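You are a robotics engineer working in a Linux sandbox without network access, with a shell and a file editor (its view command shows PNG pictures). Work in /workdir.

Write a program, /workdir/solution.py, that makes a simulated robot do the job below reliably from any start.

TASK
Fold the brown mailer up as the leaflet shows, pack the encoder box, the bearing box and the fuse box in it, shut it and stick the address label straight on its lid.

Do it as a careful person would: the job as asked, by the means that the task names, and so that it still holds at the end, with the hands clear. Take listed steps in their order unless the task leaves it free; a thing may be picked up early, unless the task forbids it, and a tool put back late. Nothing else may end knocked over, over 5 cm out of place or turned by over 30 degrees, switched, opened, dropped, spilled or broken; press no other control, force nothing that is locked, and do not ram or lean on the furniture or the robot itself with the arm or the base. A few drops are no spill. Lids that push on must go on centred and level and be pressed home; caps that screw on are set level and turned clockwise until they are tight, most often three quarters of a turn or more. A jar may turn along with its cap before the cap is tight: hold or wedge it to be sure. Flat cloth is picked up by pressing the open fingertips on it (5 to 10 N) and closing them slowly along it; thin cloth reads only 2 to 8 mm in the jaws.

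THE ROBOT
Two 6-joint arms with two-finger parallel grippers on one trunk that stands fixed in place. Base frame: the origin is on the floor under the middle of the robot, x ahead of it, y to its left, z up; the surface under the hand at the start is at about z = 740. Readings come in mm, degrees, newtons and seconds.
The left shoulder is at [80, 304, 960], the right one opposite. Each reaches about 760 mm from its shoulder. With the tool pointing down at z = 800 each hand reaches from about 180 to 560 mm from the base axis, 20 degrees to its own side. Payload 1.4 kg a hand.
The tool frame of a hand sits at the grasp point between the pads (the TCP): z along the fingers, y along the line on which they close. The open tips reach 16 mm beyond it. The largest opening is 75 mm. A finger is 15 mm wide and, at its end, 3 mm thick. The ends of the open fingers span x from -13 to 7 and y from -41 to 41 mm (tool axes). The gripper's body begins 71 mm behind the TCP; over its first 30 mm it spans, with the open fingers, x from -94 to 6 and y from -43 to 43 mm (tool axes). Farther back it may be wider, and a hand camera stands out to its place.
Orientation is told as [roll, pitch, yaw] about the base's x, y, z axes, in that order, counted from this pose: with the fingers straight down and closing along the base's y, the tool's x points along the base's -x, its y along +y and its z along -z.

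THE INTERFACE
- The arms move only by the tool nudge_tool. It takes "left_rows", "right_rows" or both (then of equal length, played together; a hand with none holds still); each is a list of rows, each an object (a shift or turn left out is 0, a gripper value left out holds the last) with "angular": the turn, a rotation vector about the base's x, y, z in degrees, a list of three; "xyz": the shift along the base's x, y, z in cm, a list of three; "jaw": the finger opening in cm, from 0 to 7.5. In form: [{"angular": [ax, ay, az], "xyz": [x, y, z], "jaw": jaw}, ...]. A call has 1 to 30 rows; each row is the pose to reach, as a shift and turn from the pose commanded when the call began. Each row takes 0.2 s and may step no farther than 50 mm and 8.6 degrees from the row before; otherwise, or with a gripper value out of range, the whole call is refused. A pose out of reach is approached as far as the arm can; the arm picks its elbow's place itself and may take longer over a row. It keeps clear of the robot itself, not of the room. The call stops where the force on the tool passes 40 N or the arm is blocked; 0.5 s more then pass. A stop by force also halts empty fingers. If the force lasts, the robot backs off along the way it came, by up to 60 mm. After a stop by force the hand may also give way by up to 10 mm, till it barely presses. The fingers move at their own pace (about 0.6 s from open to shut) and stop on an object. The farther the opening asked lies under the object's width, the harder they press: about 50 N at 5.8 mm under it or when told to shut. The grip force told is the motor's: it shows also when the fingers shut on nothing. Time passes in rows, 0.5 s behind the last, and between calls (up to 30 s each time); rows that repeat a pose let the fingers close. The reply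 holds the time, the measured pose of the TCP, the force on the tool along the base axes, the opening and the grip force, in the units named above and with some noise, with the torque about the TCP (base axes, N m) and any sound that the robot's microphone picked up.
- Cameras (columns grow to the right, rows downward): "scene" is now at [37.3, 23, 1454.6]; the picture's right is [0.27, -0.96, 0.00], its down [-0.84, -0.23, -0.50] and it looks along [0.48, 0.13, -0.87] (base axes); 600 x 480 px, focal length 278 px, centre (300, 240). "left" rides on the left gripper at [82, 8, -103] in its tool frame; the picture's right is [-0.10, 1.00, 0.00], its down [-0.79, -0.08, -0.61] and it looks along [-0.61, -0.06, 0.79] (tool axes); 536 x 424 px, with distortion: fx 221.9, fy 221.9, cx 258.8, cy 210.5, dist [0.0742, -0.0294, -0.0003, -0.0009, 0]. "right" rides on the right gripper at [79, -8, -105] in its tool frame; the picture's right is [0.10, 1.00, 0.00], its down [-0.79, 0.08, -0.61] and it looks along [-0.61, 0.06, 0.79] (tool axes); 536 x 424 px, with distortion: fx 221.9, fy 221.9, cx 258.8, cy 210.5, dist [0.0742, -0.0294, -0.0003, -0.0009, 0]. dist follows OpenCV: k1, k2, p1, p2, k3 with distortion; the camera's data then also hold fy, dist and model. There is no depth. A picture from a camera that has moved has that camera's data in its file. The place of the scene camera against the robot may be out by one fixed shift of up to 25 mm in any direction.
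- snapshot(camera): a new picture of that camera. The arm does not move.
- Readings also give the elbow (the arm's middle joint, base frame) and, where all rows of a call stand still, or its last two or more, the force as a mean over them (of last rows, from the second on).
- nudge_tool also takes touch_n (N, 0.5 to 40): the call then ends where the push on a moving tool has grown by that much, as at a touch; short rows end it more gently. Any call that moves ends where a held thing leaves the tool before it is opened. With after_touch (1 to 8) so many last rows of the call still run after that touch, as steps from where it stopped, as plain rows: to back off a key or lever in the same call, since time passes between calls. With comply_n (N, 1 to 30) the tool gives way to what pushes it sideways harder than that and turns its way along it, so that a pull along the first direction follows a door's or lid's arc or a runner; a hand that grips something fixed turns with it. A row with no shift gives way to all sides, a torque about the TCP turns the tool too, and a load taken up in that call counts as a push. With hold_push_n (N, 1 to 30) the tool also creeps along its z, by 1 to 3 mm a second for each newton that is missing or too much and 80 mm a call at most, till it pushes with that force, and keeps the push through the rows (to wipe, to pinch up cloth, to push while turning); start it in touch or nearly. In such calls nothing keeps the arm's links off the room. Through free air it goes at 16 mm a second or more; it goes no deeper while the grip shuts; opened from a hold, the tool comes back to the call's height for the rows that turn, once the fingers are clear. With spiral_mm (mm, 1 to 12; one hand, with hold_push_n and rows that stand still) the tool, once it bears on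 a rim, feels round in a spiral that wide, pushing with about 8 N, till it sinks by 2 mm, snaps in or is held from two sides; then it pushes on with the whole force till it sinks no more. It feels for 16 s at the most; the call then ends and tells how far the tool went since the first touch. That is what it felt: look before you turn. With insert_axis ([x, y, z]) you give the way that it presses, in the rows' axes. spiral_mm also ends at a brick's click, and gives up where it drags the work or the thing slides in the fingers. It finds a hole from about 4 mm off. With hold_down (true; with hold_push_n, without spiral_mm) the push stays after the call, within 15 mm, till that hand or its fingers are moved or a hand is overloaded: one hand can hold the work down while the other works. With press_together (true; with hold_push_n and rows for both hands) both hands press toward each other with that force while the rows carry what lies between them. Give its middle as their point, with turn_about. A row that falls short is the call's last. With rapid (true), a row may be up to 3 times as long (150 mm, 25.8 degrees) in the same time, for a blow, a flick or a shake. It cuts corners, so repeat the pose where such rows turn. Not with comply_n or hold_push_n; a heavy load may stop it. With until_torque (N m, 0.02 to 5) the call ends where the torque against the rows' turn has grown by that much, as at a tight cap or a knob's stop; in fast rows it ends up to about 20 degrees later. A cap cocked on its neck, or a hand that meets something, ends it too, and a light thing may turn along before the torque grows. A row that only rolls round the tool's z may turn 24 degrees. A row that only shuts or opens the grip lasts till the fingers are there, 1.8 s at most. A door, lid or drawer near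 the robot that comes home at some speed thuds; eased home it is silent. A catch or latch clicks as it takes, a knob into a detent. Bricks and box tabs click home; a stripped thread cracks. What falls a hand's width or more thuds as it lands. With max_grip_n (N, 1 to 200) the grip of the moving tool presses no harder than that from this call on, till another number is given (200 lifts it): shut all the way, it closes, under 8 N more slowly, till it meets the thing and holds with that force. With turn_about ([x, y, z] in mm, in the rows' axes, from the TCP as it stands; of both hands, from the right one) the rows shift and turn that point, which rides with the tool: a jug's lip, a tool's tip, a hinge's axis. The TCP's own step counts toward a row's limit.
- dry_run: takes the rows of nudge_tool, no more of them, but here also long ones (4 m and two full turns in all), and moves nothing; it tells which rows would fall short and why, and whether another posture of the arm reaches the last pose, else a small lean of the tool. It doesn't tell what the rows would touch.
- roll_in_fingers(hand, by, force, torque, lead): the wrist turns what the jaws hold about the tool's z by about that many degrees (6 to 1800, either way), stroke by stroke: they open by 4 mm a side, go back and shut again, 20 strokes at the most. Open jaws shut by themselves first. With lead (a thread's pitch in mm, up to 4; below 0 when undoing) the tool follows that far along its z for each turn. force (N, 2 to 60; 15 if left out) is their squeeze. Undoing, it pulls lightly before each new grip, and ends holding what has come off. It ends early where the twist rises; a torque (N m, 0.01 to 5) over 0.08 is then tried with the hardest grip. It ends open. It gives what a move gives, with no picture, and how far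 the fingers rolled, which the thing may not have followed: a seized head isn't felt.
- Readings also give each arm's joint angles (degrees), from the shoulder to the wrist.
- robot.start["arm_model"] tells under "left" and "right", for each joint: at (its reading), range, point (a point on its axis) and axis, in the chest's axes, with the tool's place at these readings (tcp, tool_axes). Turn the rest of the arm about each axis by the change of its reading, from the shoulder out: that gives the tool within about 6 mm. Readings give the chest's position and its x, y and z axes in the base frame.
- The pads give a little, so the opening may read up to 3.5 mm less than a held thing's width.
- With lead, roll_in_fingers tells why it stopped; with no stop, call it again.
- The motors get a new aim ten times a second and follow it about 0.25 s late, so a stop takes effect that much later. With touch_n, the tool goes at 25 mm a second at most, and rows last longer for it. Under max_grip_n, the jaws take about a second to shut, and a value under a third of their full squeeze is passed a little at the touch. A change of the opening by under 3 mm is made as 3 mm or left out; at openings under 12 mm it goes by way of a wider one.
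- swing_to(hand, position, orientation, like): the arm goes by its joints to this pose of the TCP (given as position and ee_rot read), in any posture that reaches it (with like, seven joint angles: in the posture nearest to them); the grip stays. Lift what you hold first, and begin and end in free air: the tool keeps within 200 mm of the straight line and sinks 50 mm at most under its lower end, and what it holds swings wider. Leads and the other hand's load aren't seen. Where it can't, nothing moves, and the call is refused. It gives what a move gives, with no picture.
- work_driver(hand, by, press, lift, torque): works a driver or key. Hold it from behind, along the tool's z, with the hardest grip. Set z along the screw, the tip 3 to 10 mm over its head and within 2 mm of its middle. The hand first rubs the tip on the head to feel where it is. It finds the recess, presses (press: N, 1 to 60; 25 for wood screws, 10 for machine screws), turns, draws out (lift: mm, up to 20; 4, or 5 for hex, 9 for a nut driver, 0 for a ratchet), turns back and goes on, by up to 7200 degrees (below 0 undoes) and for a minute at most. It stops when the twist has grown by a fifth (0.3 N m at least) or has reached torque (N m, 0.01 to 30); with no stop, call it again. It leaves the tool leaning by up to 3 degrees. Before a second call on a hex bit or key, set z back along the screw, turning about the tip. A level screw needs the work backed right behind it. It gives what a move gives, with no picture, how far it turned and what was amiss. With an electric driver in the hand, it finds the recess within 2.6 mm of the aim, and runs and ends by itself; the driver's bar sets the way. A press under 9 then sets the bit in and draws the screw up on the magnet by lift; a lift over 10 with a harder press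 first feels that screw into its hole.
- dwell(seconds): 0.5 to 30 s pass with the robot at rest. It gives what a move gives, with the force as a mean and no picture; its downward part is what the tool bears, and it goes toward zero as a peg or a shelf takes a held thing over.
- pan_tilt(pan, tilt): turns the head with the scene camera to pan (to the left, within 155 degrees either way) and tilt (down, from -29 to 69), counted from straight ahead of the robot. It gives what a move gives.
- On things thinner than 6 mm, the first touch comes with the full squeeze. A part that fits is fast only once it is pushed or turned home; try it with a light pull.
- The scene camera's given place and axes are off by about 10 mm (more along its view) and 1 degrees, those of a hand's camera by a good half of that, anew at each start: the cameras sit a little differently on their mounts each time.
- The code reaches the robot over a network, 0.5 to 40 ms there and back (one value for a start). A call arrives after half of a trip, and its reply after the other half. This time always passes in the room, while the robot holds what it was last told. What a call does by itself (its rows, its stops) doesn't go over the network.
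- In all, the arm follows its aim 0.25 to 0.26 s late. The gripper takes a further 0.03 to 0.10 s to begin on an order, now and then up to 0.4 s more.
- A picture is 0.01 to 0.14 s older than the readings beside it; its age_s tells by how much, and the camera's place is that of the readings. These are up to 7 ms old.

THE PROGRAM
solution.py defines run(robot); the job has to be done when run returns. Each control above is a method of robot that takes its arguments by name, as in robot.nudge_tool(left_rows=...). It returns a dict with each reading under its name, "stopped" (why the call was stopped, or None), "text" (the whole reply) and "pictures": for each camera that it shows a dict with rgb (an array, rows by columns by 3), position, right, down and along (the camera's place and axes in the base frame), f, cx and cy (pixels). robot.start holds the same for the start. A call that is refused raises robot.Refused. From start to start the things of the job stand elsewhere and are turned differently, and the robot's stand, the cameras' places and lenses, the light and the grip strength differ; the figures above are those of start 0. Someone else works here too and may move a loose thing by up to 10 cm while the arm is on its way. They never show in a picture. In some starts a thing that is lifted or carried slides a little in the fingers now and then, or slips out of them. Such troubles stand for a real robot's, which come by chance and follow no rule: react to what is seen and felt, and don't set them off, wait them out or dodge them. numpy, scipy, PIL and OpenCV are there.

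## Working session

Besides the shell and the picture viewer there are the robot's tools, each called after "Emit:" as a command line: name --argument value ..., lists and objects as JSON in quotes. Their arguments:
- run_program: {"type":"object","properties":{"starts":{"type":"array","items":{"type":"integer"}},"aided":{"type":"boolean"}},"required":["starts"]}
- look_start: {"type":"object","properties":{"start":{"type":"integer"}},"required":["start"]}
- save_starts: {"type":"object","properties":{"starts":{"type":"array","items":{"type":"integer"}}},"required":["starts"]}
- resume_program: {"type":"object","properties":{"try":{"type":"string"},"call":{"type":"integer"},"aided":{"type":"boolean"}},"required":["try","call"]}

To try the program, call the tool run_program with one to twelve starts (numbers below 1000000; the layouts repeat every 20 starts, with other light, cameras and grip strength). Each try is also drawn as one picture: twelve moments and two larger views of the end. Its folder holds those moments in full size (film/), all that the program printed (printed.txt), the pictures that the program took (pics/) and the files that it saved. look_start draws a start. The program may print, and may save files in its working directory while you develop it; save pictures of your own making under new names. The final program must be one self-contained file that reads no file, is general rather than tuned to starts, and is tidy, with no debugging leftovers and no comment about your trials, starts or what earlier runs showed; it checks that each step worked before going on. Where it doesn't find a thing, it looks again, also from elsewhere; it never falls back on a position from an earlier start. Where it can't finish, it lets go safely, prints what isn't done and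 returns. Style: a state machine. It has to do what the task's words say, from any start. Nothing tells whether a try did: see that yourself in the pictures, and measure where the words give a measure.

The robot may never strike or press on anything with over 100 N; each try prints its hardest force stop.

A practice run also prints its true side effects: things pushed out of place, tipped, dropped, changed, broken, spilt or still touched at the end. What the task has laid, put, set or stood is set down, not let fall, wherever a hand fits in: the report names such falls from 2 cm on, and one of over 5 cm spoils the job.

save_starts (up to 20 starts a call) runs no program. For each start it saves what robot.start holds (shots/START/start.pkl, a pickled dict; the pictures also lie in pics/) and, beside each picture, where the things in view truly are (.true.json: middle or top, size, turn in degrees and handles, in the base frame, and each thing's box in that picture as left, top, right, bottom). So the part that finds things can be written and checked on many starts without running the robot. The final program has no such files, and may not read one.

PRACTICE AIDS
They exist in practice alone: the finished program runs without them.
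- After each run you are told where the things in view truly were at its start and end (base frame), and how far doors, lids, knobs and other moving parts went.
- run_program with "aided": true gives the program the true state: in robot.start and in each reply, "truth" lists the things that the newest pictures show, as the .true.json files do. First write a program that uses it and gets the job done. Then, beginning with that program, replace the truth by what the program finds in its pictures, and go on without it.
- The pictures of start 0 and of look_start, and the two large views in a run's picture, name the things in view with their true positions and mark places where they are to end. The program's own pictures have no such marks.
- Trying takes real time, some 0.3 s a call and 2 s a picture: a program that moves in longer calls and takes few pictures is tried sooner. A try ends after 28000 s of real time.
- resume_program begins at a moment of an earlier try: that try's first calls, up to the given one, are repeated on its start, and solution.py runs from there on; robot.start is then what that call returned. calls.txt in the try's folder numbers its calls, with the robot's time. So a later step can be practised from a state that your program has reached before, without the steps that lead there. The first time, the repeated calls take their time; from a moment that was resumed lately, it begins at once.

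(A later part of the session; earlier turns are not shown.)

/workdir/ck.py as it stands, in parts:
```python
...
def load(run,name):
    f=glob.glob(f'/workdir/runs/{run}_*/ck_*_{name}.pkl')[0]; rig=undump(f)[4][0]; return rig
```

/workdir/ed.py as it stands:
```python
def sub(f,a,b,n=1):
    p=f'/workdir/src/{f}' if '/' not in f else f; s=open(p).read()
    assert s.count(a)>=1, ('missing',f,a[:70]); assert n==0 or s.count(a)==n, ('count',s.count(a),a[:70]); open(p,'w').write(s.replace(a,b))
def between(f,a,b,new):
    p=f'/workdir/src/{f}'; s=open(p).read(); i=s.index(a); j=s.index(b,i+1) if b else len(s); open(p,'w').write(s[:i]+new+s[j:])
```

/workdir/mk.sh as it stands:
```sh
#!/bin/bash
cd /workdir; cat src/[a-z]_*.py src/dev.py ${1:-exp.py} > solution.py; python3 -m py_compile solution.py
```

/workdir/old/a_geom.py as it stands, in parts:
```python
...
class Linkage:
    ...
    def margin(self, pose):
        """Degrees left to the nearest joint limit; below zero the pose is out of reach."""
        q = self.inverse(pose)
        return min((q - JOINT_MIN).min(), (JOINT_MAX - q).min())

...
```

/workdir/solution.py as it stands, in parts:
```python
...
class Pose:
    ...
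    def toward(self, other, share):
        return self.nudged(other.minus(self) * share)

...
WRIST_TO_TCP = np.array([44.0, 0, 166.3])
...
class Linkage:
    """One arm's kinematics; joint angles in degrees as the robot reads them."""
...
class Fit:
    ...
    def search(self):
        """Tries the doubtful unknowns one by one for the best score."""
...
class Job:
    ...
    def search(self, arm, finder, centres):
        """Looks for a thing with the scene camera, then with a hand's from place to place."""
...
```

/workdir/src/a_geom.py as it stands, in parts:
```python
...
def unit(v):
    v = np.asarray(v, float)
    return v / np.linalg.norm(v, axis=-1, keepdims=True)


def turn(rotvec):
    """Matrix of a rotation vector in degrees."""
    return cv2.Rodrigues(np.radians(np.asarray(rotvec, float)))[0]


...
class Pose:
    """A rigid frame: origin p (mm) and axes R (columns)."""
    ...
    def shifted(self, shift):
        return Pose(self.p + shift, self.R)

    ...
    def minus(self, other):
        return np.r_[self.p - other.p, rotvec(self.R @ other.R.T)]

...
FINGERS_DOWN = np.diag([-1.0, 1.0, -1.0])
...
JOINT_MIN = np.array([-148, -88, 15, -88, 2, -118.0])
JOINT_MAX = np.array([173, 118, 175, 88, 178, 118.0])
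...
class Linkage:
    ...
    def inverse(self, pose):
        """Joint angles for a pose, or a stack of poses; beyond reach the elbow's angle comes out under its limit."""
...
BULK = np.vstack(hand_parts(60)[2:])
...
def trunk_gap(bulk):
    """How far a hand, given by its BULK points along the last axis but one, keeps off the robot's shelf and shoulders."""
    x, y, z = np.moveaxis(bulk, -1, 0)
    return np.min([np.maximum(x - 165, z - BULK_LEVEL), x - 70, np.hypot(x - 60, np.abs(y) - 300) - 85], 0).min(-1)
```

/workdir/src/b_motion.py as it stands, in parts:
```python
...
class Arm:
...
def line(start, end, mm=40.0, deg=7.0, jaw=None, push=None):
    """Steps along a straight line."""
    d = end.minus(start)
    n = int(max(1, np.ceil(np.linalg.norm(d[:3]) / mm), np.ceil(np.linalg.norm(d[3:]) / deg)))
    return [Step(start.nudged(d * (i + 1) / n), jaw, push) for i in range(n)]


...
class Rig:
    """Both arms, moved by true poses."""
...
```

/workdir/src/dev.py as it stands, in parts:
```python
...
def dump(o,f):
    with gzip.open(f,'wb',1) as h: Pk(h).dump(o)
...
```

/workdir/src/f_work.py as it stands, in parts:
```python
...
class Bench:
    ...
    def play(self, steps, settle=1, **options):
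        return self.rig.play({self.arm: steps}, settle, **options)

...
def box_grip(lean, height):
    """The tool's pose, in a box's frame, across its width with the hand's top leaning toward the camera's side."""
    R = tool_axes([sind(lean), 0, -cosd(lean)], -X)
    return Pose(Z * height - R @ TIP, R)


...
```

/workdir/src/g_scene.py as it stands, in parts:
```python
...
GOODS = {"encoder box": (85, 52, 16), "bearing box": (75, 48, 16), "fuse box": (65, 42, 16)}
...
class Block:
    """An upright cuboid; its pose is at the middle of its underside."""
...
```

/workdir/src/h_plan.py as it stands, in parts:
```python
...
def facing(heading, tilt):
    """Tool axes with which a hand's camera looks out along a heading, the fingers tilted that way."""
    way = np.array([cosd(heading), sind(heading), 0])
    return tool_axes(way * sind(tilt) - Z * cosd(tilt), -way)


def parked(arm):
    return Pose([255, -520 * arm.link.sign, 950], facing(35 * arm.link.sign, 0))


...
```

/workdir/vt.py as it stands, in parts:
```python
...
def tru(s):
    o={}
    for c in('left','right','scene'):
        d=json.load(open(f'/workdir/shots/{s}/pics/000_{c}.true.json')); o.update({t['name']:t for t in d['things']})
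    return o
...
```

```bash
cd /workdir; cp -r src old/src_152; cat > old/exp_trunk.py <<'EOF'
def run(robot):
    import pickle
    rig=Rig(robot); rig.play({a:line(a.goal,parked(a),jaw=75) for a in rig.arms.values()})
    arm=rig.left; rig.play({arm:line(arm.goal,Pose([380,250,900],facing(0,0)))})
    rng=np.random.default_rng(int(abs(robot.start['left_position'][0]*1000))); out=[]; t0=time.time()
    while time.time()-t0<150 and len(out)<500:
        yaw=rng.uniform(-180,180); lean=rng.normal(0,22,2).clip(-50,50)
        R=turn([*lean,0])@turn(Z*yaw)@FINGERS_DOWN
        z=rng.choice([rng.uniform(745,800),rng.uniform(745,960)]); end=np.array([rng.uniform(90,190),rng.uniform(-100,560),z])
        way=unit([1,rng.normal(0,.4),abs(rng.normal(0,.2))]); poses=[Pose(end+way*d,R) for d in np.linspace(230,0,29)]
        q=np.array([arm.link.inverse(p) for p in poses]); m=np.minimum(q-JOINT_MIN,JOINT_MAX-q).min(1)
        if m[:8].min()<3: continue
        n=int(np.argmax(np.r_[m,-1]<1)); poses=poses[:n]
        if trunk_gap(poses[-1](BULK))>50 and rng.uniform()<.8: continue
        rows=[dict(xyz=(p.minus(arm.command)[:3]/10).tolist(),angular=p.minus(arm.command)[3:].tolist()) for p in poses]
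        try: o=robot.dry_run(left_rows=rows)
        except robot.Refused as e: continue
        out.append(([(p.p,p.R) for p in poses],o['text']))
    pickle.dump(out,open('trunk.pkl','wb')); print(len(out),out[0][1][:300])
EOF
./mk.sh old/exp_trunk.py
```

```text
(no output)
```

Emit:
run_program --starts '[0,1,2]' --aided true

```text
start 0: the program crashed; ended at 3 s after 1 calls; force stops 0; side effects: none; picture: runs/153_start0/film.png
truly, at the start (base frame, mm): brown mailer middle [333.0, 198.0, 741.0], turned -127.0 degrees; encoder box middle [566.0, 359.0, 748.0], turned -72.0 degrees; brown mailer inside top [337.0, 195.0, 743.0], turned -127.0 degrees; bearing box middle [263.0, 408.0, 748.0], turned 150.0 degrees; fuse box middle [409.0, 492.0, 748.0], turned -36.0 degrees; address label middle [480.0, -233.0, 815.0], turned -52.0 degrees; brown mailer left front ear middle [332.0, 331.0, 741.0], turned to -0.0 degrees (shut 90.0, open 0.0); brown mailer right inner wall middle [211.0, 35.0, 741.0], turned to -0.0 degrees (shut 90.0, open 0.0); brown mailer front wall middle [267.0, 247.0, 741.0], turned to -0.0 degrees (shut 90.0, open 0.0); brown mailer right wall top middle [234.0, 66.0, 741.0], turned to -0.0 degrees (shut 90.0, open 0.0); brown mailer left outer wall middle [409.0, 298.0, 741.0], turned to -0.0 degrees (shut 90.0, open 0.0); brown mailer right back ear middle [335.0, 65.0, 741.0], turned to 0.0 degrees (shut 90.0, open 0.0); brown mailer right outer wall middle [258.0, 98.0, 741.0], turned to -0.0 degrees (shut 90.0, open 0.0); brown mailer left wall top middle [432.0, 330.0, 741.0], turned to -0.0 degrees (shut 90.0, open 0.0); brown mailer left inner wall middle [456.0, 361.0, 741.0], turned to -0.0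 degrees (shut 90.0, open 0.0); brown mailer right lid wing middle [402.0, 17.0, 741.0], turned to 0.0 degrees (shut 90.0, open 0.0)
truly, at the end (base frame, mm): brown mailer middle [333.0, 198.0, 741.0], turned -127.0 degrees; encoder box middle [566.0, 359.0, 748.0], turned -72.0 degrees; brown mailer inside top [337.0, 195.0, 743.0], turned -127.0 degrees; bearing box middle [263.0, 408.0, 748.0], turned 150.0 degrees; fuse box middle [409.0, 492.0, 748.0], turned -36.0 degrees; address label middle [480.0, -233.0, 815.0], turned -52.0 degrees; brown mailer left front ear middle [332.0, 331.0, 741.0], turned to -0.0 degrees (shut 90.0, open 0.0); brown mailer left inner wall middle [456.0, 361.0, 741.0], turned to -0.0 degrees (shut 90.0, open 0.0); brown mailer left wall top middle [432.0, 330.0, 741.0], turned to -0.0 degrees (shut 90.0, open 0.0); brown mailer left outer wall middle [409.0, 298.0, 741.0], turned to -0.0 degrees (shut 90.0, open 0.0); brown mailer front wall middle [267.0, 247.0, 741.0], turned to -0.0 degrees (shut 90.0, open 0.0); brown mailer left back ear middle [462.0, 233.0, 741.0], turned to 0.0 degrees (shut 90.0, open 0.0); brown mailer right front ear middle [205.0, 162.0, 741.0], turned to -0.0 degrees (shut 90.0, open 0.0); label feeder middle [517.0, -204.0, 777.0], turned -52.0 degrees
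truly, parts that move: brown mailer left front ear turns from 90 (shut) to 0 (open) degrees: -0 at the start, -0 to -0 on the way, -0 at the end; brown mailer right inner wall turns from 90 (shut) to 0 (open) degrees: -0 at the start, -0 to -0 on the way, -0 at the end; brown mailer front wall turns from 90 (shut) to 0 (open) degrees: -0 at the start, -0 to -0 on the way, -0 at the end; brown mailer right wall top turns from 90 (shut) to 0 (open) degrees: -0 at the start, -0 to -0 on the way, -0 at the end; brown mailer left outer wall turns from 90 (shut) to 0 (open) degrees: -0 at the start, -0 to -0 on the way, -0 at the end; brown mailer right back ear turns from 90 (shut) to 0 (open) degrees: 0 at the start, 0 to 0 on the way, 0 at the end; brown mailer right outer wall turns from 90 (shut) to 0 (open) degrees: -0 at the start, -0 to -0 on the way, -0 at the end; brown mailer left wall top turns from 90 (shut) to 0 (open) degrees: -0 at the start, -0 to -0 on the way, -0 at the end
Traceback (most recent call last):
  File "solution.py", line 2544, in run
    rig=Rig(robot); rig.play({a:line(a.goal,parked(a),jaw=75) for a in rig.arms.values()})
                    ~~~~~~~~^^^^^^^^^^^^^^^^^^^^^^^^^^^^^^^^^^^^^^^^^^^^^^^^^^^^^^^^^^^^^^
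  File "solution.py", line 2466, in <lambda>
    old=getattr(cls,name); setattr(cls,name,lambda self,*a,**k:f(old,self,*a,**k))
                                                               ~^^^^^^^^^^^^^^^^^
  File "solution.py", line 2476, in _
    t=true_mailer(rig); m=rig.mailer
  File "solution.py", line 2421, in true_mailer
    if 'brown mailer' not in t: return None
       ^^^^^^^^^^^^^^^^^^^^^^^
TypeError: argument of type 'function' is not iterable

start 1: the program crashed; ended at 3 s after 1 calls; force stops 0; side effects: none; picture: runs/153_start1/film.png
truly, at the start (base frame, mm): brown mailer middle [427.0, -65.0, 741.0], turned 126.0 degrees; encoder box middle [253.0, 381.0, 748.0], turned 120.0 degrees; brown mailer inside top [423.0, -68.0, 743.0], turned 126.0 degrees; bearing box middle [396.0, 306.0, 748.0], turned 122.0 degrees; fuse box middle [193.0, 179.0, 748.0], turned 61.0 degrees; address label middle [410.0, -426.0, 815.0], turned -85.0 degrees; brown mailer right inner wall middle [307.0, 100.0, 741.0], turned to -0.0 degrees (shut 90.0, open 0.0); brown mailer right wall top middle [330.0, 68.0, 741.0], turned to -0.0 degrees (shut 90.0, open 0.0); brown mailer right outer wall middle [353.0, 36.0, 741.0], turned to -0.0 degrees (shut 90.0, open 0.0); brown mailer right front ear middle [431.0, 68.0, 741.0], turned to -0.0 degrees (shut 90.0, open 0.0); brown mailer right back ear middle [299.0, -28.0, 741.0], turned to 0.0 degrees (shut 90.0, open 0.0); label feeder middle [456.0, -422.0, 777.0], turned -85.0 degrees; brown mailer right lid wing middle [234.0, -77.0, 741.0], turned to 0.0 degrees (shut 90.0, open 0.0); brown mailer front wall middle [494.0, -17.0, 741.0], turned to -0.0 degrees (shut 90.0, open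 0.0); brown mailer back wall middle [359.0, -114.0, 741.0], turned to -0.0 degrees (shut 90.0, open 0.0); brown mailer left lid wing middle [355.0, -245.0, 741.0], turned to 0.0 degrees (shut 90.0, open 0.0)
truly, at the end (base frame, mm): brown mailer middle [427.0, -65.0, 741.0], turned 126.0 degrees; encoder box middle [253.0, 381.0, 748.0], turned 120.0 degrees; brown mailer inside top [423.0, -68.0, 743.0], turned 126.0 degrees; bearing box middle [396.0, 306.0, 748.0], turned 122.0 degrees; fuse box middle [193.0, 179.0, 748.0], turned 61.0 degrees; address label middle [410.0, -426.0, 815.0], turned -85.0 degrees; label feeder middle [456.0, -422.0, 777.0], turned -85.0 degrees; brown mailer left lid wing middle [355.0, -245.0, 741.0], turned to 0.0 degrees (shut 90.0, open 0.0); brown mailer tuck flap middle [231.0, -207.0, 741.0], turned to -0.0 degrees (shut 90.0, open 0.0); brown mailer lid middle [293.0, -162.0, 741.0], turned to -0.0 degrees (shut 90.0, open 0.0); brown mailer left back ear middle [422.0, -198.0, 741.0], turned to 0.0 degrees (shut 90.0, open 0.0); mobile phone middle [620.0, -520.0, 744.0], turned 7.0 degrees
truly, parts that move: brown mailer right inner wall turns from 90 (shut) to 0 (open) degrees: -0 at the start, -0 to -0 on the way, -0 at the end; brown mailer right wall top turns from 90 (shut) to 0 (open) degrees: -0 at the start, -0 to -0 on the way, -0 at the end; brown mailer right outer wall turns from 90 (shut) to 0 (open) degrees: -0 at the start, -0 to -0 on the way, -0 at the end; brown mailer right front ear turns from 90 (shut) to 0 (open) degrees: -0 at the start, -0 to -0 on the way, -0 at the end; brown mailer right back ear turns from 90 (shut) to 0 (open) degrees: 0 at the start, 0 to 0 on the way, 0 at the end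; brown mailer right lid wing turns from 90 (shut) to 0 (open) degrees: 0 at the start, 0 to 0 on the way, 0 at the end; brown mailer front wall turns from 90 (shut) to 0 (open) degrees: -0 at the start, -0 to -0 on the way, -0 at the end; brown mailer back wall turns from 90 (shut) to 0 (open) degrees: -0 at the start, -0 to -0 on the way, -0 at the end
Traceback (most recent call last):
  File "solution.py", line 2544, in run
    rig=Rig(robot); rig.play({a:line(a.goal,parked(a),jaw=75) for a in rig.arms.values()})
                    ~~~~~~~~^^^^^^^^^^^^^^^^^^^^^^^^^^^^^^^^^^^^^^^^^^^^^^^^^^^^^^^^^^^^^^
  File "solution.py", line 2466, in <lambda>
    old=getattr(cls,name); setattr(cls,name,lambda self,*a,**k:f(old,self,*a,**k))
                                                               ~^^^^^^^^^^^^^^^^^
  File "solution.py", line 2476, in _
    t=true_mailer(rig); m=rig.mailer
  File "solution.py", line 2421, in true_mailer
    if 'brown mailer' not in t: return None
       ^^^^^^^^^^^^^^^^^^^^^^^
TypeError: argument of type 'function' is not iterable

start 2: the program crashed; ended at 3 s after 1 calls; force stops 0; side effects: none; picture: runs/153_start2/film.png
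truly, at the start (base frame, mm): brown mailer middle [479.0, -148.0, 741.0], turned -97.0 degrees; encoder box middle [666.0, 289.0, 748.0], turned -157.0 degrees; brown mailer inside top [483.0, -149.0, 743.0], turned -97.0 degrees; bearing box middle [454.0, 398.0, 748.0], turned 180.0 degrees; fuse box middle [482.0, 261.0, 748.0], turned -129.0 degrees; address label middle [633.0, -437.0, 815.0], turned -56.0 degrees; brown mailer front wall middle [397.0, -138.0, 741.0], turned to -0.0 degrees (shut 90.0, open 0.0); brown mailer right front ear middle [386.0, -243.0, 741.0], turned to -0.0 degrees (shut 90.0, open 0.0); brown mailer right outer wall middle [464.0, -272.0, 741.0], turned to -0.0 degrees (shut 90.0, open 0.0); brown mailer left front ear middle [411.0, -34.0, 741.0], turned to -0.0 degrees (shut 90.0, open 0.0); brown mailer right wall top middle [459.0, -312.0, 741.0], turned to -0.0 degrees (shut 90.0, open 0.0); brown mailer left inner wall middle [504.0, 54.0, 741.0], turned to -0.0 degrees (shut 90.0, open 0.0); brown mailer left outer wall middle [494.0, -24.0, 741.0], turned to -0.0 degrees (shut 90.0, open 0.0); brown mailer right inner wall middle [455.0, -351.0, 741.0], turned to -0.0 degrees (shut 90.0, open 0.0); brown mailer back wall middle [562.0, -158.0, 741.0], turned to -0.0 degrees (shut 90.0, open 0.0); brown mailer right back ear middle [547.0, -263.0, 741.0], turned to 0.0 degrees (shut 90.0, open 0.0)
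truly, at the end (base frame, mm): brown mailer middle [479.0, -148.0, 741.0], turned -97.0 degrees; encoder box middle [666.0, 289.0, 748.0], turned -157.0 degrees; brown mailer inside top [483.0, -149.0, 743.0], turned -97.0 degrees; bearing box middle [454.0, 398.0, 748.0], turned 180.0 degrees; fuse box middle [482.0, 261.0, 748.0], turned -129.0 degrees; address label middle [633.0, -437.0, 815.0], turned -56.0 degrees; brown mailer right inner wall middle [455.0, -351.0, 741.0], turned to -0.0 degrees (shut 90.0, open 0.0); brown mailer right wall top middle [459.0, -312.0, 741.0], turned to -0.0 degrees (shut 90.0, open 0.0); brown mailer right front ear middle [386.0, -243.0, 741.0], turned to -0.0 degrees (shut 90.0, open 0.0); brown mailer right outer wall middle [464.0, -272.0, 741.0], turned to -0.0 degrees (shut 90.0, open 0.0); brown mailer right back ear middle [547.0, -263.0, 741.0], turned to 0.0 degrees (shut 90.0, open 0.0)
truly, parts that move: brown mailer front wall turns from 90 (shut) to 0 (open) degrees: -0 at the start, -0 to -0 on the way, -0 at the end; brown mailer right front ear turns from 90 (shut) to 0 (open) degrees: -0 at the start, -0 to -0 on the way, -0 at the end; brown mailer right outer wall turns from 90 (shut) to 0 (open) degrees: -0 at the start, -0 to -0 on the way, -0 at the end; brown mailer left front ear turns from 90 (shut) to 0 (open) degrees: -0 at the start, -0 to -0 on the way, -0 at the end; brown mailer right wall top turns from 90 (shut) to 0 (open) degrees: -0 at the start, -0 to -0 on the way, -0 at the end; brown mailer left inner wall turns from 90 (shut) to 0 (open) degrees: -0 at the start, -0 to -0 on the way, -0 at the end; brown mailer left outer wall turns from 90 (shut) to 0 (open) degrees: -0 at the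 start, -0 to -0 on the way, -0 at the end; brown mailer right inner wall turns from 90 (shut) to 0 (open) degrees: -0 at the start, -0 to -0 on the way, -0 at the end
Traceback (most recent call last):
  File "solution.py", line 2544, in run
    rig=Rig(robot); rig.play({a:line(a.goal,parked(a),jaw=75) for a in rig.arms.values()})
                    ~~~~~~~~^^^^^^^^^^^^^^^^^^^^^^^^^^^^^^^^^^^^^^^^^^^^^^^^^^^^^^^^^^^^^^
  File "solution.py", line 2466, in <lambda>
    old=getattr(cls,name); setattr(cls,name,lambda self,*a,**k:f(old,self,*a,**k))
                                                               ~^^^^^^^^^^^^^^^^^
  File "solution.py", line 2476, in _
    t=true_mailer(rig); m=rig.mailer
  File "solution.py", line 2421, in true_mailer
    if 'brown mailer' not in t: return None
       ^^^^^^^^^^^^^^^^^^^^^^^
TypeError: argument of type 'function' is not iterable
```

```bash
cd /workdir; sed -i 's/rig=Rig(robot);/rig=Rig(Counting(robot));/; s/t0<150 and len(out)<500/t0<330 and len(out)<1200/' old/exp_trunk.py; ./mk.sh old/exp_trunk.py
```

```text
(no output)
```

Emit:
run_program --starts '[0]'

```text
start 0: the program ran to its end; ended at 23 s after 780 calls; force stops 0; side effects: none; picture: runs/154_start0/film.png
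truly, at the start (base frame, mm): brown mailer middle [333.0, 198.0, 741.0], turned -127.0 degrees; encoder box middle [566.0, 359.0, 748.0], turned -72.0 degrees; brown mailer inside top [337.0, 195.0, 743.0], turned -127.0 degrees; bearing box middle [263.0, 408.0, 748.0], turned 150.0 degrees; fuse box middle [409.0, 492.0, 748.0], turned -36.0 degrees; address label middle [480.0, -233.0, 815.0], turned -52.0 degrees; brown mailer left front ear middle [332.0, 331.0, 741.0], turned to -0.0 degrees (shut 90.0, open 0.0); brown mailer right inner wall middle [211.0, 35.0, 741.0], turned to -0.0 degrees (shut 90.0, open 0.0); brown mailer front wall middle [267.0, 247.0, 741.0], turned to -0.0 degrees (shut 90.0, open 0.0); brown mailer right wall top middle [234.0, 66.0, 741.0], turned to -0.0 degrees (shut 90.0, open 0.0); brown mailer left outer wall middle [409.0, 298.0, 741.0], turned to -0.0 degrees (shut 90.0, open 0.0); brown mailer right back ear middle [335.0, 65.0, 741.0], turned to 0.0 degrees (shut 90.0, open 0.0); brown mailer right outer wall middle [258.0, 98.0, 741.0], turned to -0.0 degrees (shut 90.0, open 0.0); brown mailer left wall top middle [432.0, 330.0, 741.0], turned to -0.0 degrees (shut 90.0, open 0.0); brown mailer left inner wall middle [456.0, 361.0, 741.0], turned to -0.0 degrees (shut 90.0, open 0.0); brown mailer right lid wing middle [402.0, 17.0, 741.0], turned to 0.0 degrees (shut 90.0, open 0.0)
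truly, at the end (base frame, mm): brown mailer middle [333.0, 198.0, 741.0], turned -127.0 degrees; encoder box middle [566.0, 359.0, 748.0], turned -72.0 degrees; brown mailer inside top [337.0, 195.0, 743.0], turned -127.0 degrees; bearing box middle [263.0, 408.0, 748.0], turned 150.0 degrees; fuse box middle [409.0, 492.0, 748.0], turned -36.0 degrees; address label middle [480.0, -233.0, 815.0], turned -52.0 degrees; brown mailer left outer wall middle [409.0, 298.0, 741.0], turned to -0.0 degrees (shut 90.0, open 0.0); brown mailer left back ear middle [462.0, 233.0, 741.0], turned to 0.0 degrees (shut 90.0, open 0.0); brown mailer back wall middle [400.0, 148.0, 741.0], turned to -0.0 degrees (shut 90.0, open 0.0); brown mailer left front ear middle [332.0, 331.0, 741.0], turned to -0.0 degrees (shut 90.0, open 0.0); brown mailer left wall top middle [432.0, 330.0, 741.0], turned to -0.0 degrees (shut 90.0, open 0.0); brown mailer front wall middle [267.0, 247.0, 741.0], turned to -0.0 degrees (shut 90.0, open 0.0); brown mailer left inner wall middle [456.0, 361.0, 741.0], turned to -0.0 degrees (shut 90.0, open 0.0); brown mailer left lid wing middle [526.0, 183.0, 741.0], turned to 0.0 degrees (shut 90.0, open 0.0); brown mailer lid middle [465.0, 99.0, 741.0], turned to -0.0 degrees (shut 90.0, open 0.0); brown mailer right back ear middle [335.0, 65.0, 741.0], turned to 0.0 degrees (shut 90.0, open 0.0)
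truly, parts that move: brown mailer left front ear turns from 90 (shut) to 0 (open) degrees: -0 at the start, -0 to -0 on the way, -0 at the end; brown mailer right inner wall turns from 90 (shut) to 0 (open) degrees: -0 at the start, -0 to -0 on the way, -0 at the end; brown mailer front wall turns from 90 (shut) to 0 (open) degrees: -0 at the start, -0 to -0 on the way, -0 at the end; brown mailer right wall top turns from 90 (shut) to 0 (open) degrees: -0 at the start, -0 to -0 on the way, -0 at the end; brown mailer left outer wall turns from 90 (shut) to 0 (open) degrees: -0 at the start, -0 to -0 on the way, -0 at the end; brown mailer right back ear turns from 90 (shut) to 0 (open) degrees: 0 at the start, 0 to 0 on the way, 0 at the end; brown mailer right outer wall turns from 90 (shut) to 0 (open) degrees: -0 at the start, -0 to -0 on the way, -0 at the end; brown mailer left wall top turns from 90 (shut) to 0 (open) degrees: -0 at the start, -0 to -0 on the way, -0 at the end
778 left hand would fall short: row 18, 19, 20, 21, 22, 23, 24, 25, 26, 27, 28, 29 (row 18: the arm would meet the robot's body; short by 7.0 mm and 0.0 degrees; no clear posture reaches the last pose from here)
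```

```bash
cd /workdir; cat > t19.py <<'EOF'
from solution import *
D=pickle.load(open('runs/154_start0/trunk.pkl','rb')); L=Linkage('left')
S=[]; why=collections.Counter()
for poses,text in D:
    m=re.search(r"\(row (\d+): ([^;]*); short by ([\d.]+) mm",text); P=[Pose(*p) for p in poses]
    if not m: why['free']+=1; S.append((P[-1],1)); continue
    n=int(m.group(1)); why[m.group(2)[:30]+('1' if n==1 else '')]+=1
    if 'body' in m.group(2) and n>1: S.append((P[n-2].toward(P[n-1],.5),0))
    elif n>1: S.append((P[n-2],1))
print(why)
g=np.array([trunk_gap(p(BULK)) for p,k in S]); k=np.array([k for p,k in S])
print('boundary gap pct',np.percentile(g[k==0],[0,5,25,50,75,90,95,100]),'free',np.percentile(g[k==1],[0,5,25,50]))
pickle.dump([(p.p,p.R,k) for p,k in S],open('v/trunk_s.pkl','wb'))
for i in np.argsort(-g*(k==0))[:25]:
    p=S[i][0]; print(round(g[i]),p.p,'z',p.R[:,2].round(1),'x',p.R[:,0].round(1),L.inverse(p).round(),'cam',p([85,0,-110]).round(),'wr',(p.p-p.R@WRIST_TO_TCP).round())
EOF
python3 t19.py
```

```text
Counter({"the arm would meet the robot's": 644, 'free': 130, "the arm would meet the robot's1": 2, 'joint 6 at its end (1 is at th1': 1, 'joint 4 at its end (1 is at th1': 1})
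boundary gap pct [-116.3  -55.1  -22.8   -6.1    6.4   13.7   17.6   36.3] free [-149.  -101.   -64.6  -37.4]
36 [206.3 277.  784.7] z [-0.6 -0.5 -0.7] x [ 0.  -0.8  0.5] [-21.  43. 125.  57.  77.  55.] cam [270. 257. 906.] wr [299. 391. 875.]
35 [204.1 290.7 782. ] z [-0.7  0.  -0.7] x [ 0.2  1.  -0.2] [ 12.  37. 125.  63.  82. -95.] cam [297. 372. 846.] wr [314. 246. 906.]
35 [201.5 395.2 809. ] z [-0.6 -0.  -0.8] x [-0.4 -0.9  0.3] [-29.  32. 120.  59. 103.  34.] cam [228. 328. 928.] wr [312. 440. 933.]
33 [205.9 190.5 795.2] z [-0.5 -0.7 -0.5] x [-0.3 -0.4  0.9] [ -6.  49. 127.  52.  50.  31.] cam [236. 230. 925.] wr [302. 325. 844.]
32 [195.1 -61.5 872.2] z [-0.3 -0.3 -0.9] x [-0.6 -0.6  0.4] [ 53.  27. 104.  48.  65.  97.] cam [ 178.  -87. 1008.] wr [ 280.   10. 1004.]
32 [200.6 366.  788.2] z [-0.6  0.6 -0.5] x [-0.2  0.5  0.8] [ 14.  51. 123.  57. 118. -29.] cam [241. 340. 918.] wr [303. 239. 842.]
32 [205.2 181.9 798.2] z [-0.5 -0.3 -0.8] x [-0.1 -0.9  0.5] [  5.  29. 135.  47.  67.  73.] cam [249. 146. 925.] wr [295. 278. 909.]
32 [189.3 149.7 875.1] z [-0. -0. -1.] x [ 0.1  1.  -0. ] [ 55.  -5. 134.  50.  88. -40.] cam [200. 239. 981.] wr [ 189.  113. 1043.]
32 [199.1  62.3 765.6] z [-0.6 -0.3 -0.8] x [-0.1  0.9 -0.4] [ 43.  37. 117.  40.  51. -55.] cam [256. 178. 817.] wr [296.  78. 907.]
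28 [194.6 133.5 871. ] z [-0.2 -0.2 -1. ] x [ 0.5  0.8 -0.3] [ 48.  -6. 135.  51.  72. -77.] cam [265. 223. 950.] wr [ 207.  134. 1043.]
28 [190.6  60.8 846.4] z [-0.5 -0.2 -0.9] x [-0.7 -0.4  0.5] [ 38.  26. 117.  54.  64.  64.] cam [182.  43. 984.] wr [304. 111. 966.]
28 [198.1 171.6 762. ] z [-0.5 -0.1 -0.8] x [-0.2  1.   0. ] [ 32.  35. 125.  45.  67. -48.] cam [236. 268. 855.] wr [298. 150. 900.]
25 [200.5 320.5 788.2] z [-0.5 -0.3 -0.8] x [-0.5  0.8  0. ] [ -9.  31. 128.  57.  76. -70.] cam [212. 428. 876.] wr [312. 338. 918.]
24 [200.4  40.1 828.4] z [-0.6 -0.1 -0.8] x [ 0.6  0.6 -0.6] [ 50.  30. 106.  64.  55. -99.] cam [319. 104. 863.] wr [278.  40. 982.]
23 [183.2 -64.6 888.1] z [ 0.1 -0.5 -0.9] x [ 0.3  0.8 -0.4] [ 75.   9. 120.  19.  90. -33.] cam [197.  62. 944.] wr [ 145.  -17. 1049.]
23 [179.9  -8.5 776.7] z [-0.6 -0.5 -0.5] x [-0.5 -0.3  0.8] [ 40.  51. 115.  29.  35.  68.] cam [212.  24. 908.] wr [307.  94. 831.]
23 [198.2 226.7 772.8] z [-0.5  0.1 -0.9] x [-0.2  1.   0.2] [ 29.  31. 130.  47.  80. -49.] cam [234. 302. 884.] wr [287. 174. 910.]
23 [202.4 315.  777. ] z [-0.4  0.1 -0.9] x [-0.5 -0.9  0.2] [-11.  23. 138.  42.  97.  50.] cam [206. 235. 891.] wr [289. 345. 923.]
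22 [205.7 231.1 840.8] z [-0.4 -0.2 -0.9] x [-0.3 -0.9  0.3] [ -1.  11. 137.  55.  78.  64.] cam [221. 179. 969.] wr [282. 306. 976.]
22 [199.7 -11.5 803.4] z [-0.4 -0.3 -0.9] x [-0.4  0.9 -0.1] [ 53.  37. 102.  43.  59. -14.] cam [211.  96. 891.] wr [290.  -4. 949.]
21 [180.5 407.  799. ] z [-0.6 -0.1 -0.8] x [-0.6 -0.6  0.5] [-31.  35. 122.  56. 104.  14.] cam [193. 359. 929.] wr [303. 445. 913.]
21 [205.6 267.7 781.6] z [-0.6 -0.7 -0.5] x [ 0.2 -0.7  0.7] [-25.  57. 119.  64.  68.  47.] cam [285. 287. 894.] wr [291. 410. 827.]
20 [203.7 419.2 791.5] z [-0.4  0.5 -0.8] x [-0.3 -0.9 -0.4] [-19.  19. 137.  40. 126.  65.] cam [226. 292. 844.] wr [285. 379. 938.]
19 [204.8 197.4 861.7] z [-0.  0. -1.] x [0.3 1.  0. ] [ 47.  -7. 140.  50.  90. -58.] cam [231. 276. 973.] wr [ 199.  150. 1027.]
19 [194.2 178.6 820. ] z [-0.3  0.5 -0.8] x [-0.8  0.3  0.5] [ 45.  38. 112.  67.  99.  21.] cam [159. 146. 951.] wr [280.  77. 929.]
```

```bash
cd /workdir; cat > t20.py <<'EOF'
from solution import *
from scipy.optimize import least_squares
S=pickle.load(open('v/trunk_s.pkl','rb')); P=np.array([s[0] for s in S]); R=np.array([s[1] for s in S]); k=np.array([s[2] for s in S])
NS=6
def gap(x):
    H=x[:4*NS].reshape(NS,4); B=x[4*NS:].reshape(-1,6)
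    p=P[:,None]+np.einsum('nij,kj->nki',R,H[:,:3]); p[...,1]=np.abs(p[...,1])
    d=np.abs(p[:,:,None]-B[:,:3])-B[:,3:]
    g=np.linalg.norm(np.maximum(d,0),axis=-1)+np.minimum(d.max(-1),0)
    return (g-H[:,3,None]).min((1,2))
best=None
for seed in range(14):
    rng=np.random.default_rng(seed)
    H=np.array([(0,0,0,25),(-10,0,-50,40),(-44,0,-90,55),(-44,0,-170,45),(80,0,-110,30),(-70,0,-80,35)],float)
    B=np.array([(60,0,780,100,450,60),(0,0,1100,60,100,400),(60,300,900,45,45,100)],float)
    x0=np.r_[H.ravel(),B.ravel()]; x1=x0+rng.normal(0,12,len(x0))*(seed>0)
    f=lambda x:np.r_[np.where(k==0,gap(x),np.minimum(gap(x),0)),(x-x0)/40]
    r=least_squares(f,x1,loss='soft_l1',f_scale=4,max_nfev=60,diff_step=None)
    if best is None or r.cost<best.cost: best=r
g=gap(best.x); print(best.cost,np.percentile(g[k==0],[0,5,25,50,75,95,100]),np.percentile(g[k==1],[0,5,25]))
print(best.x[:4*NS].reshape(-1,4).round()); print(best.x[4*NS:].reshape(-1,6).round())
EOF
time python3 t20.py
```

```text
5912.714801282051 [-21.6  -9.4  -2.6   0.    2.7   9.8  43.5] [-5.1  2.5 12.3]
[[  -7.  -33.   -2.   23.]
 [   2.  -58.  -56.   15.]
 [ -14.   36.  -44.   39.]
 [ -61.   13. -154.   45.]
 [  85.    8. -124.   23.]
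 [ -55.    1.  -69.   74.]]
[[  57.  -11.  788.   97.  439.   68.]
 [ -43.   -0. 1100.   17.  100.  400.]
 [  60.  307.  904.   45.   38.  104.]]
real	0m51.272s
user	1m36.374s
sys	0m0.157s
```

```bash
cd /workdir; cat > t20.py <<'EOF'
from solution import *
from scipy.optimize import least_squares
S=pickle.load(open('v/trunk_s.pkl','rb')); P=np.array([s[0] for s in S]); R=np.array([s[1] for s in S]); k=np.array([s[2] for s in S])
NS=5
def gap(x):
    H=x[:4*NS].reshape(NS,4); H=np.vstack([H,H*[1,-1,1,1]]); a,b,c,d,e,f,g=x[4*NS:]
    p=P[:,None]+np.einsum('nij,kj->nki',R,H[:,:3]); X_,Y_,Z_=p[...,0],np.abs(p[...,1]),p[...,2]
    box=lambda *d:np.linalg.norm(np.maximum(d,0),axis=0)+np.minimum(np.max(d,0),0)
    G=np.min([box(X_-a,Y_-b,Z_-c),box(np.hypot(X_-60,Y_-300)-d,Z_-e),box(X_-f,Y_-g)],0)
    return (G-H[:,3]).min(1)
best=None
for seed in range(24):
    rng=np.random.default_rng(seed)
    H=np.array([(-5,35,0,20),(-15,45,-50,30),(-60,20,-80,50),(-44,0,-170,45),(85,0,-120,25)],float)
    x0=np.r_[H.ravel(),155,430,856,50,1000,40,100]; x1=x0+rng.normal(0,12,len(x0))*(seed>0)
    f=lambda x:np.r_[np.where(k==0,gap(x),np.minimum(gap(x),0)),(x-x0)/20]
    r=least_squares(f,x1,loss='soft_l1',f_scale=4,max_nfev=60)
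    if best is None or r.cost<best.cost: best=r
g=gap(best.x); print(best.cost,np.percentile(g[k==0],[0,5,25,50,75,95,100]),np.percentile(g[k==1],[0,5,25]))
print(best.x[:4*NS].reshape(-1,4).round()); print(best.x[4*NS:].round())
L=Linkage('left')
for i in np.argsort(-g*(k==0))[:8]:
    p=Pose(P[i],R[i]); print(round(g[i]),p.p,'z',p.R[:,2].round(1),'x',p.R[:,0].round(1),L.inverse(p).round(),'cam',p([85,0,-110]).round(),'wr',(p.p-p.R@WRIST_TO_TCP).round())
EOF
time python3 t20.py
```

```text
4535.5014054667035 [-22.9  -7.5  -2.5  -0.1   2.7   7.1  40.2] [-5.9 -0.7 13.3]
[[  -9.   34.   -6.   23.]
 [  -6.   48.  -57.   24.]
 [ -75.   39.  -64.   33.]
 [ -34.   -1. -173.   36.]
 [  83.    8. -123.   19.]]
[156. 428. 858.  58. 987. -22. 101.]
40 [184.7 235.5 948.6] z [ 0.5  0.5 -0.7] x [-0.4  0.8  0.3] [ 71.  -4. 133.  77. 128.   8.] cam [  98.  251. 1056.] wr [ 123.  113. 1052.]
23 [158.5 410.4 931.1] z [ 0.   0.3 -1. ] x [-0.4 -0.9 -0.3] [-44. -31. 137.  61.  99.  19.] cam [ 117.  309. 1016.] wr [ 169.  406. 1103.]
17 [196.7 269.8 888.2] z [-0.1 -0.1 -1. ] x [-1.  -0.2  0.1] [ -1. -10. 137.  59.  82.  12.] cam [ 127.  266. 1008.] wr [ 257.  305. 1045.]
17 [224.  410.4 819. ] z [-0.3 -0.5 -0.8] x [ 0.7 -0.7  0.2] [-52.  30. 120.  64.  84.  76.] cam [308. 404. 929.] wr [237. 525. 947.]
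16 [153.8 259.6 944.6] z [-0.1 -0.2 -1. ] x [-1.  -0.1  0.2] [ -2. -22. 134.  77.  77.   7.] cam [  87.  273. 1066.] wr [ 221.  305. 1096.]
15 [214.1 230.7 834.4] z [ 0.4  0.3 -0.8] x [-0.9  0.1 -0.4] [ 45. -14. 154.  33. 121.  42.] cam [ 89. 207. 890.] wr [179. 180. 995.]
13 [145.1 180.4 917. ] z [-0.1 -0.3 -1. ] x [-0.5  0.9 -0.2] [ 44. -26. 138.  60.  77. -16.] cam [ 111.  281. 1007.] wr [ 177.  185. 1086.]
13 [185.1 495.5 780.3] z [-0.5  0.2 -0.8] x [-0.2  0.9  0.3] [-29.  31. 132.  42. 116. -97.] cam [229. 552. 899.] wr [283. 422. 901.]
real	0m25.623s
user	0m50.754s
sys	0m0.056s
```

```bash
cd /workdir; python3 - <<'EOF'
from ed import *
between('a_geom.py','BULK = np.vstack','',"""BULK = np.array([(x, s * y, z) for x, y, z in ((-9, 34, -6), (-6, 48, -57), (-75, 39, -64), (83, 8, -123)) for s in (-1, 1)] + [(-34, 0, -173)], float)
BULK_RADII = np.array([23, 23, 24, 24, 33, 33, 19, 19, 36])         # balls around the hand that the robot keeps off itself


def trunk_gap(bulk):
    \"\"\"How far a hand, given by its BULK points along the last axis but one, keeps off the robot's shelf and shoulders.\"\"\"
    x, y, z = np.moveaxis(bulk, -1, 0)
    outside = lambda *beyond: np.linalg.norm(np.maximum(beyond, 0), axis=0) + np.minimum(np.max(beyond, 0), 0)
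    shelf, shoulder = outside(x - 156, np.abs(y) - 428, z - 858), outside(np.hypot(x - 60, np.abs(y) - 300) - 62, z - 1000)
    return (np.min([shelf, shoulder, x - 40], 0) - BULK_RADII).min(-1) - 5
""")
EOF
./mk.sh; cat > t21.py <<'EOF'
from vt import *
st=pickle.load(open('shots/0/start.pkl','rb')); arm=Arm('left',st)
for s in range(20):
    T=tru(s); o=[]
    for n in GOODS:
        if n not in T: o.append(f'{n[:3]} ?'); continue
        t=T[n]; b=Block(GOODS[n],[*t['centre'][:2],t['yaw']]); best=[]
        for lean in (10,20,0,-10,30,-20,38,-30,-38,45):
            for e in (0,180):
                p=b.pose*Pose(R=turn(Z*e))*box_grip(lean,5); m=min(arm.margin(p),arm.margin(p.shifted(60*Z))); best.append((min(m*4,trunk_gap(p(BULK))),lean,round(m),round(trunk_gap(p(BULK)))))
        o.append(f"{n[:3]} {b.place.round()} {max(best)[1:]}" + (' <<<' if max(best)[0]<20 else ''))
    l=T.get('address label'); print(s,' '.join(o),l and (l['centre'][:2],l['yaw']))
EOF
python3 t21.py | sed 's/\. / /g; s/\.\]/]/g'
```

```text
0 enc [566 359 -72] (-30, 24, 303) bea [263 408 150] (-38, 24, 81) fus [409 492 -36] (20, 48, 173) ([480.0, -233.0], -52.0)
1 enc [253 381 120] (-38, 38, 50) bea [396 306 122] (0, 43, 168) fus [193 179  61] (-38, 30, -10) <<< ([410.0, -426.0], -85.0)
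2 enc [ 666  289 -157] (45, 56, 339) bea [454 398 180] (10, 47, 169) fus [ 482  261 -129] (30, 57, 207) ([633.0, -437.0], -56.0)
3 enc [274 132 -60] (-20, 25, 63) bea [ 374  250 -123] (-10, 39, 159) fus [ 269  295 -156] (-30, 24, 89) ([376.0, -446.0], -115.0)
4 enc [578 373  28] (38, 69, 262) bea [576 457 180] (38, 67, 247) fus [ 517  258 -120] (38, 47, 255) ([377.0, -287.0], -67.0)
5 enc [285 295 -30] (-30, 23, 101) bea [ 401  200 -115] (0, 43, 175) fus [505 299 177] (20, 58, 200) ([378.0, -456.0], -86.0)
6 enc [ 616  113 -177] (45, 60, 280) bea [ 374  143 -168] (0, 40, 115) fus [271 299  92] (-38, 41, 40) ([411.0, -498.0], -108.0)
7 enc [537 432  60] (38, 59, 275) bea [ 373  190 -135] (-10, 37, 152) fus [ 573  194 -161] (38, 67, 248) ([585.0, -320.0], -125.0)
8 enc [477 416  19] (20, 60, 177) bea [465 257  20] (10, 46, 184) fus [589 306 149] (38, 67, 276) ([405.0, -310.0], -86.0)
9 enc [ 259  439 -134] (-30, 17, 76) bea [445 417   8] (10, 47, 160) fus [493 330 146] (20, 54, 205) ([352.0, -218.0], -124.0)
10 enc [501 313  49] (30, 61, 223) bea [361 230  39] (-10, 37, 137) fus [ 665  416 -168] (45, 56, 330) ([354.0, -393.0], -95.0)
11 enc [ 429  241 -105] (0, 41, 199) bea [ 534  372 -104] (38, 45, 293) fus [617 143  40] (45, 38, 312) ([439.0, -431.0], -53.0)
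12 enc [611 399  62] (45, 50, 351) bea [361 525 134] (0, 40, 156) fus [603 305  -9] (38, 67, 273) ([492.0, -137.0], -90.0)
13 enc [260 490  56] (-20, 24, 78) bea [429 453 -19] (10, 45, 155) fus [505 344  80] (30, 38, 267) ([379.0, -223.0], -104.0)
14 enc [221 291 124] (-38, 29, 21) bea [405 459 178] (0, 35, 147) fus [351 372   5] (-10, 32, 119) ([464.0, -269.0], -56.0)
15 enc [358 211  65] (-20, 40, 143) bea [231 300 -40] (-38, 25, 42) fus [502 292  30] (20, 55, 210) ([318.0, -391.0], -121.0)
16 enc [401 241 130] (0, 41, 164) bea [367 131  64] (-30, 40, 158) fus [461 330   0] (10, 47, 176) ([489.0, -390.0], -117.0)
17 enc [ 573  164 -149] (38, 59, 260) bea [416 235 124] (10, 49, 171) fus [643 354 152] (45, 58, 321) ([446.0, -454.0], -69.0)
18 enc [299 261 104] (-38, 27, 80) bea [569 388 168] (30, 63, 250) fus [472 344 -89] (-20, 36, 240) ([427.0, -339.0], -67.0)
19 enc [472 424 -57] (20, 40, 236) bea [528 270 175] (20, 55, 223) fus [567 354  97] (0, 14, 325) ([538.0, -283.0], -93.0)
```

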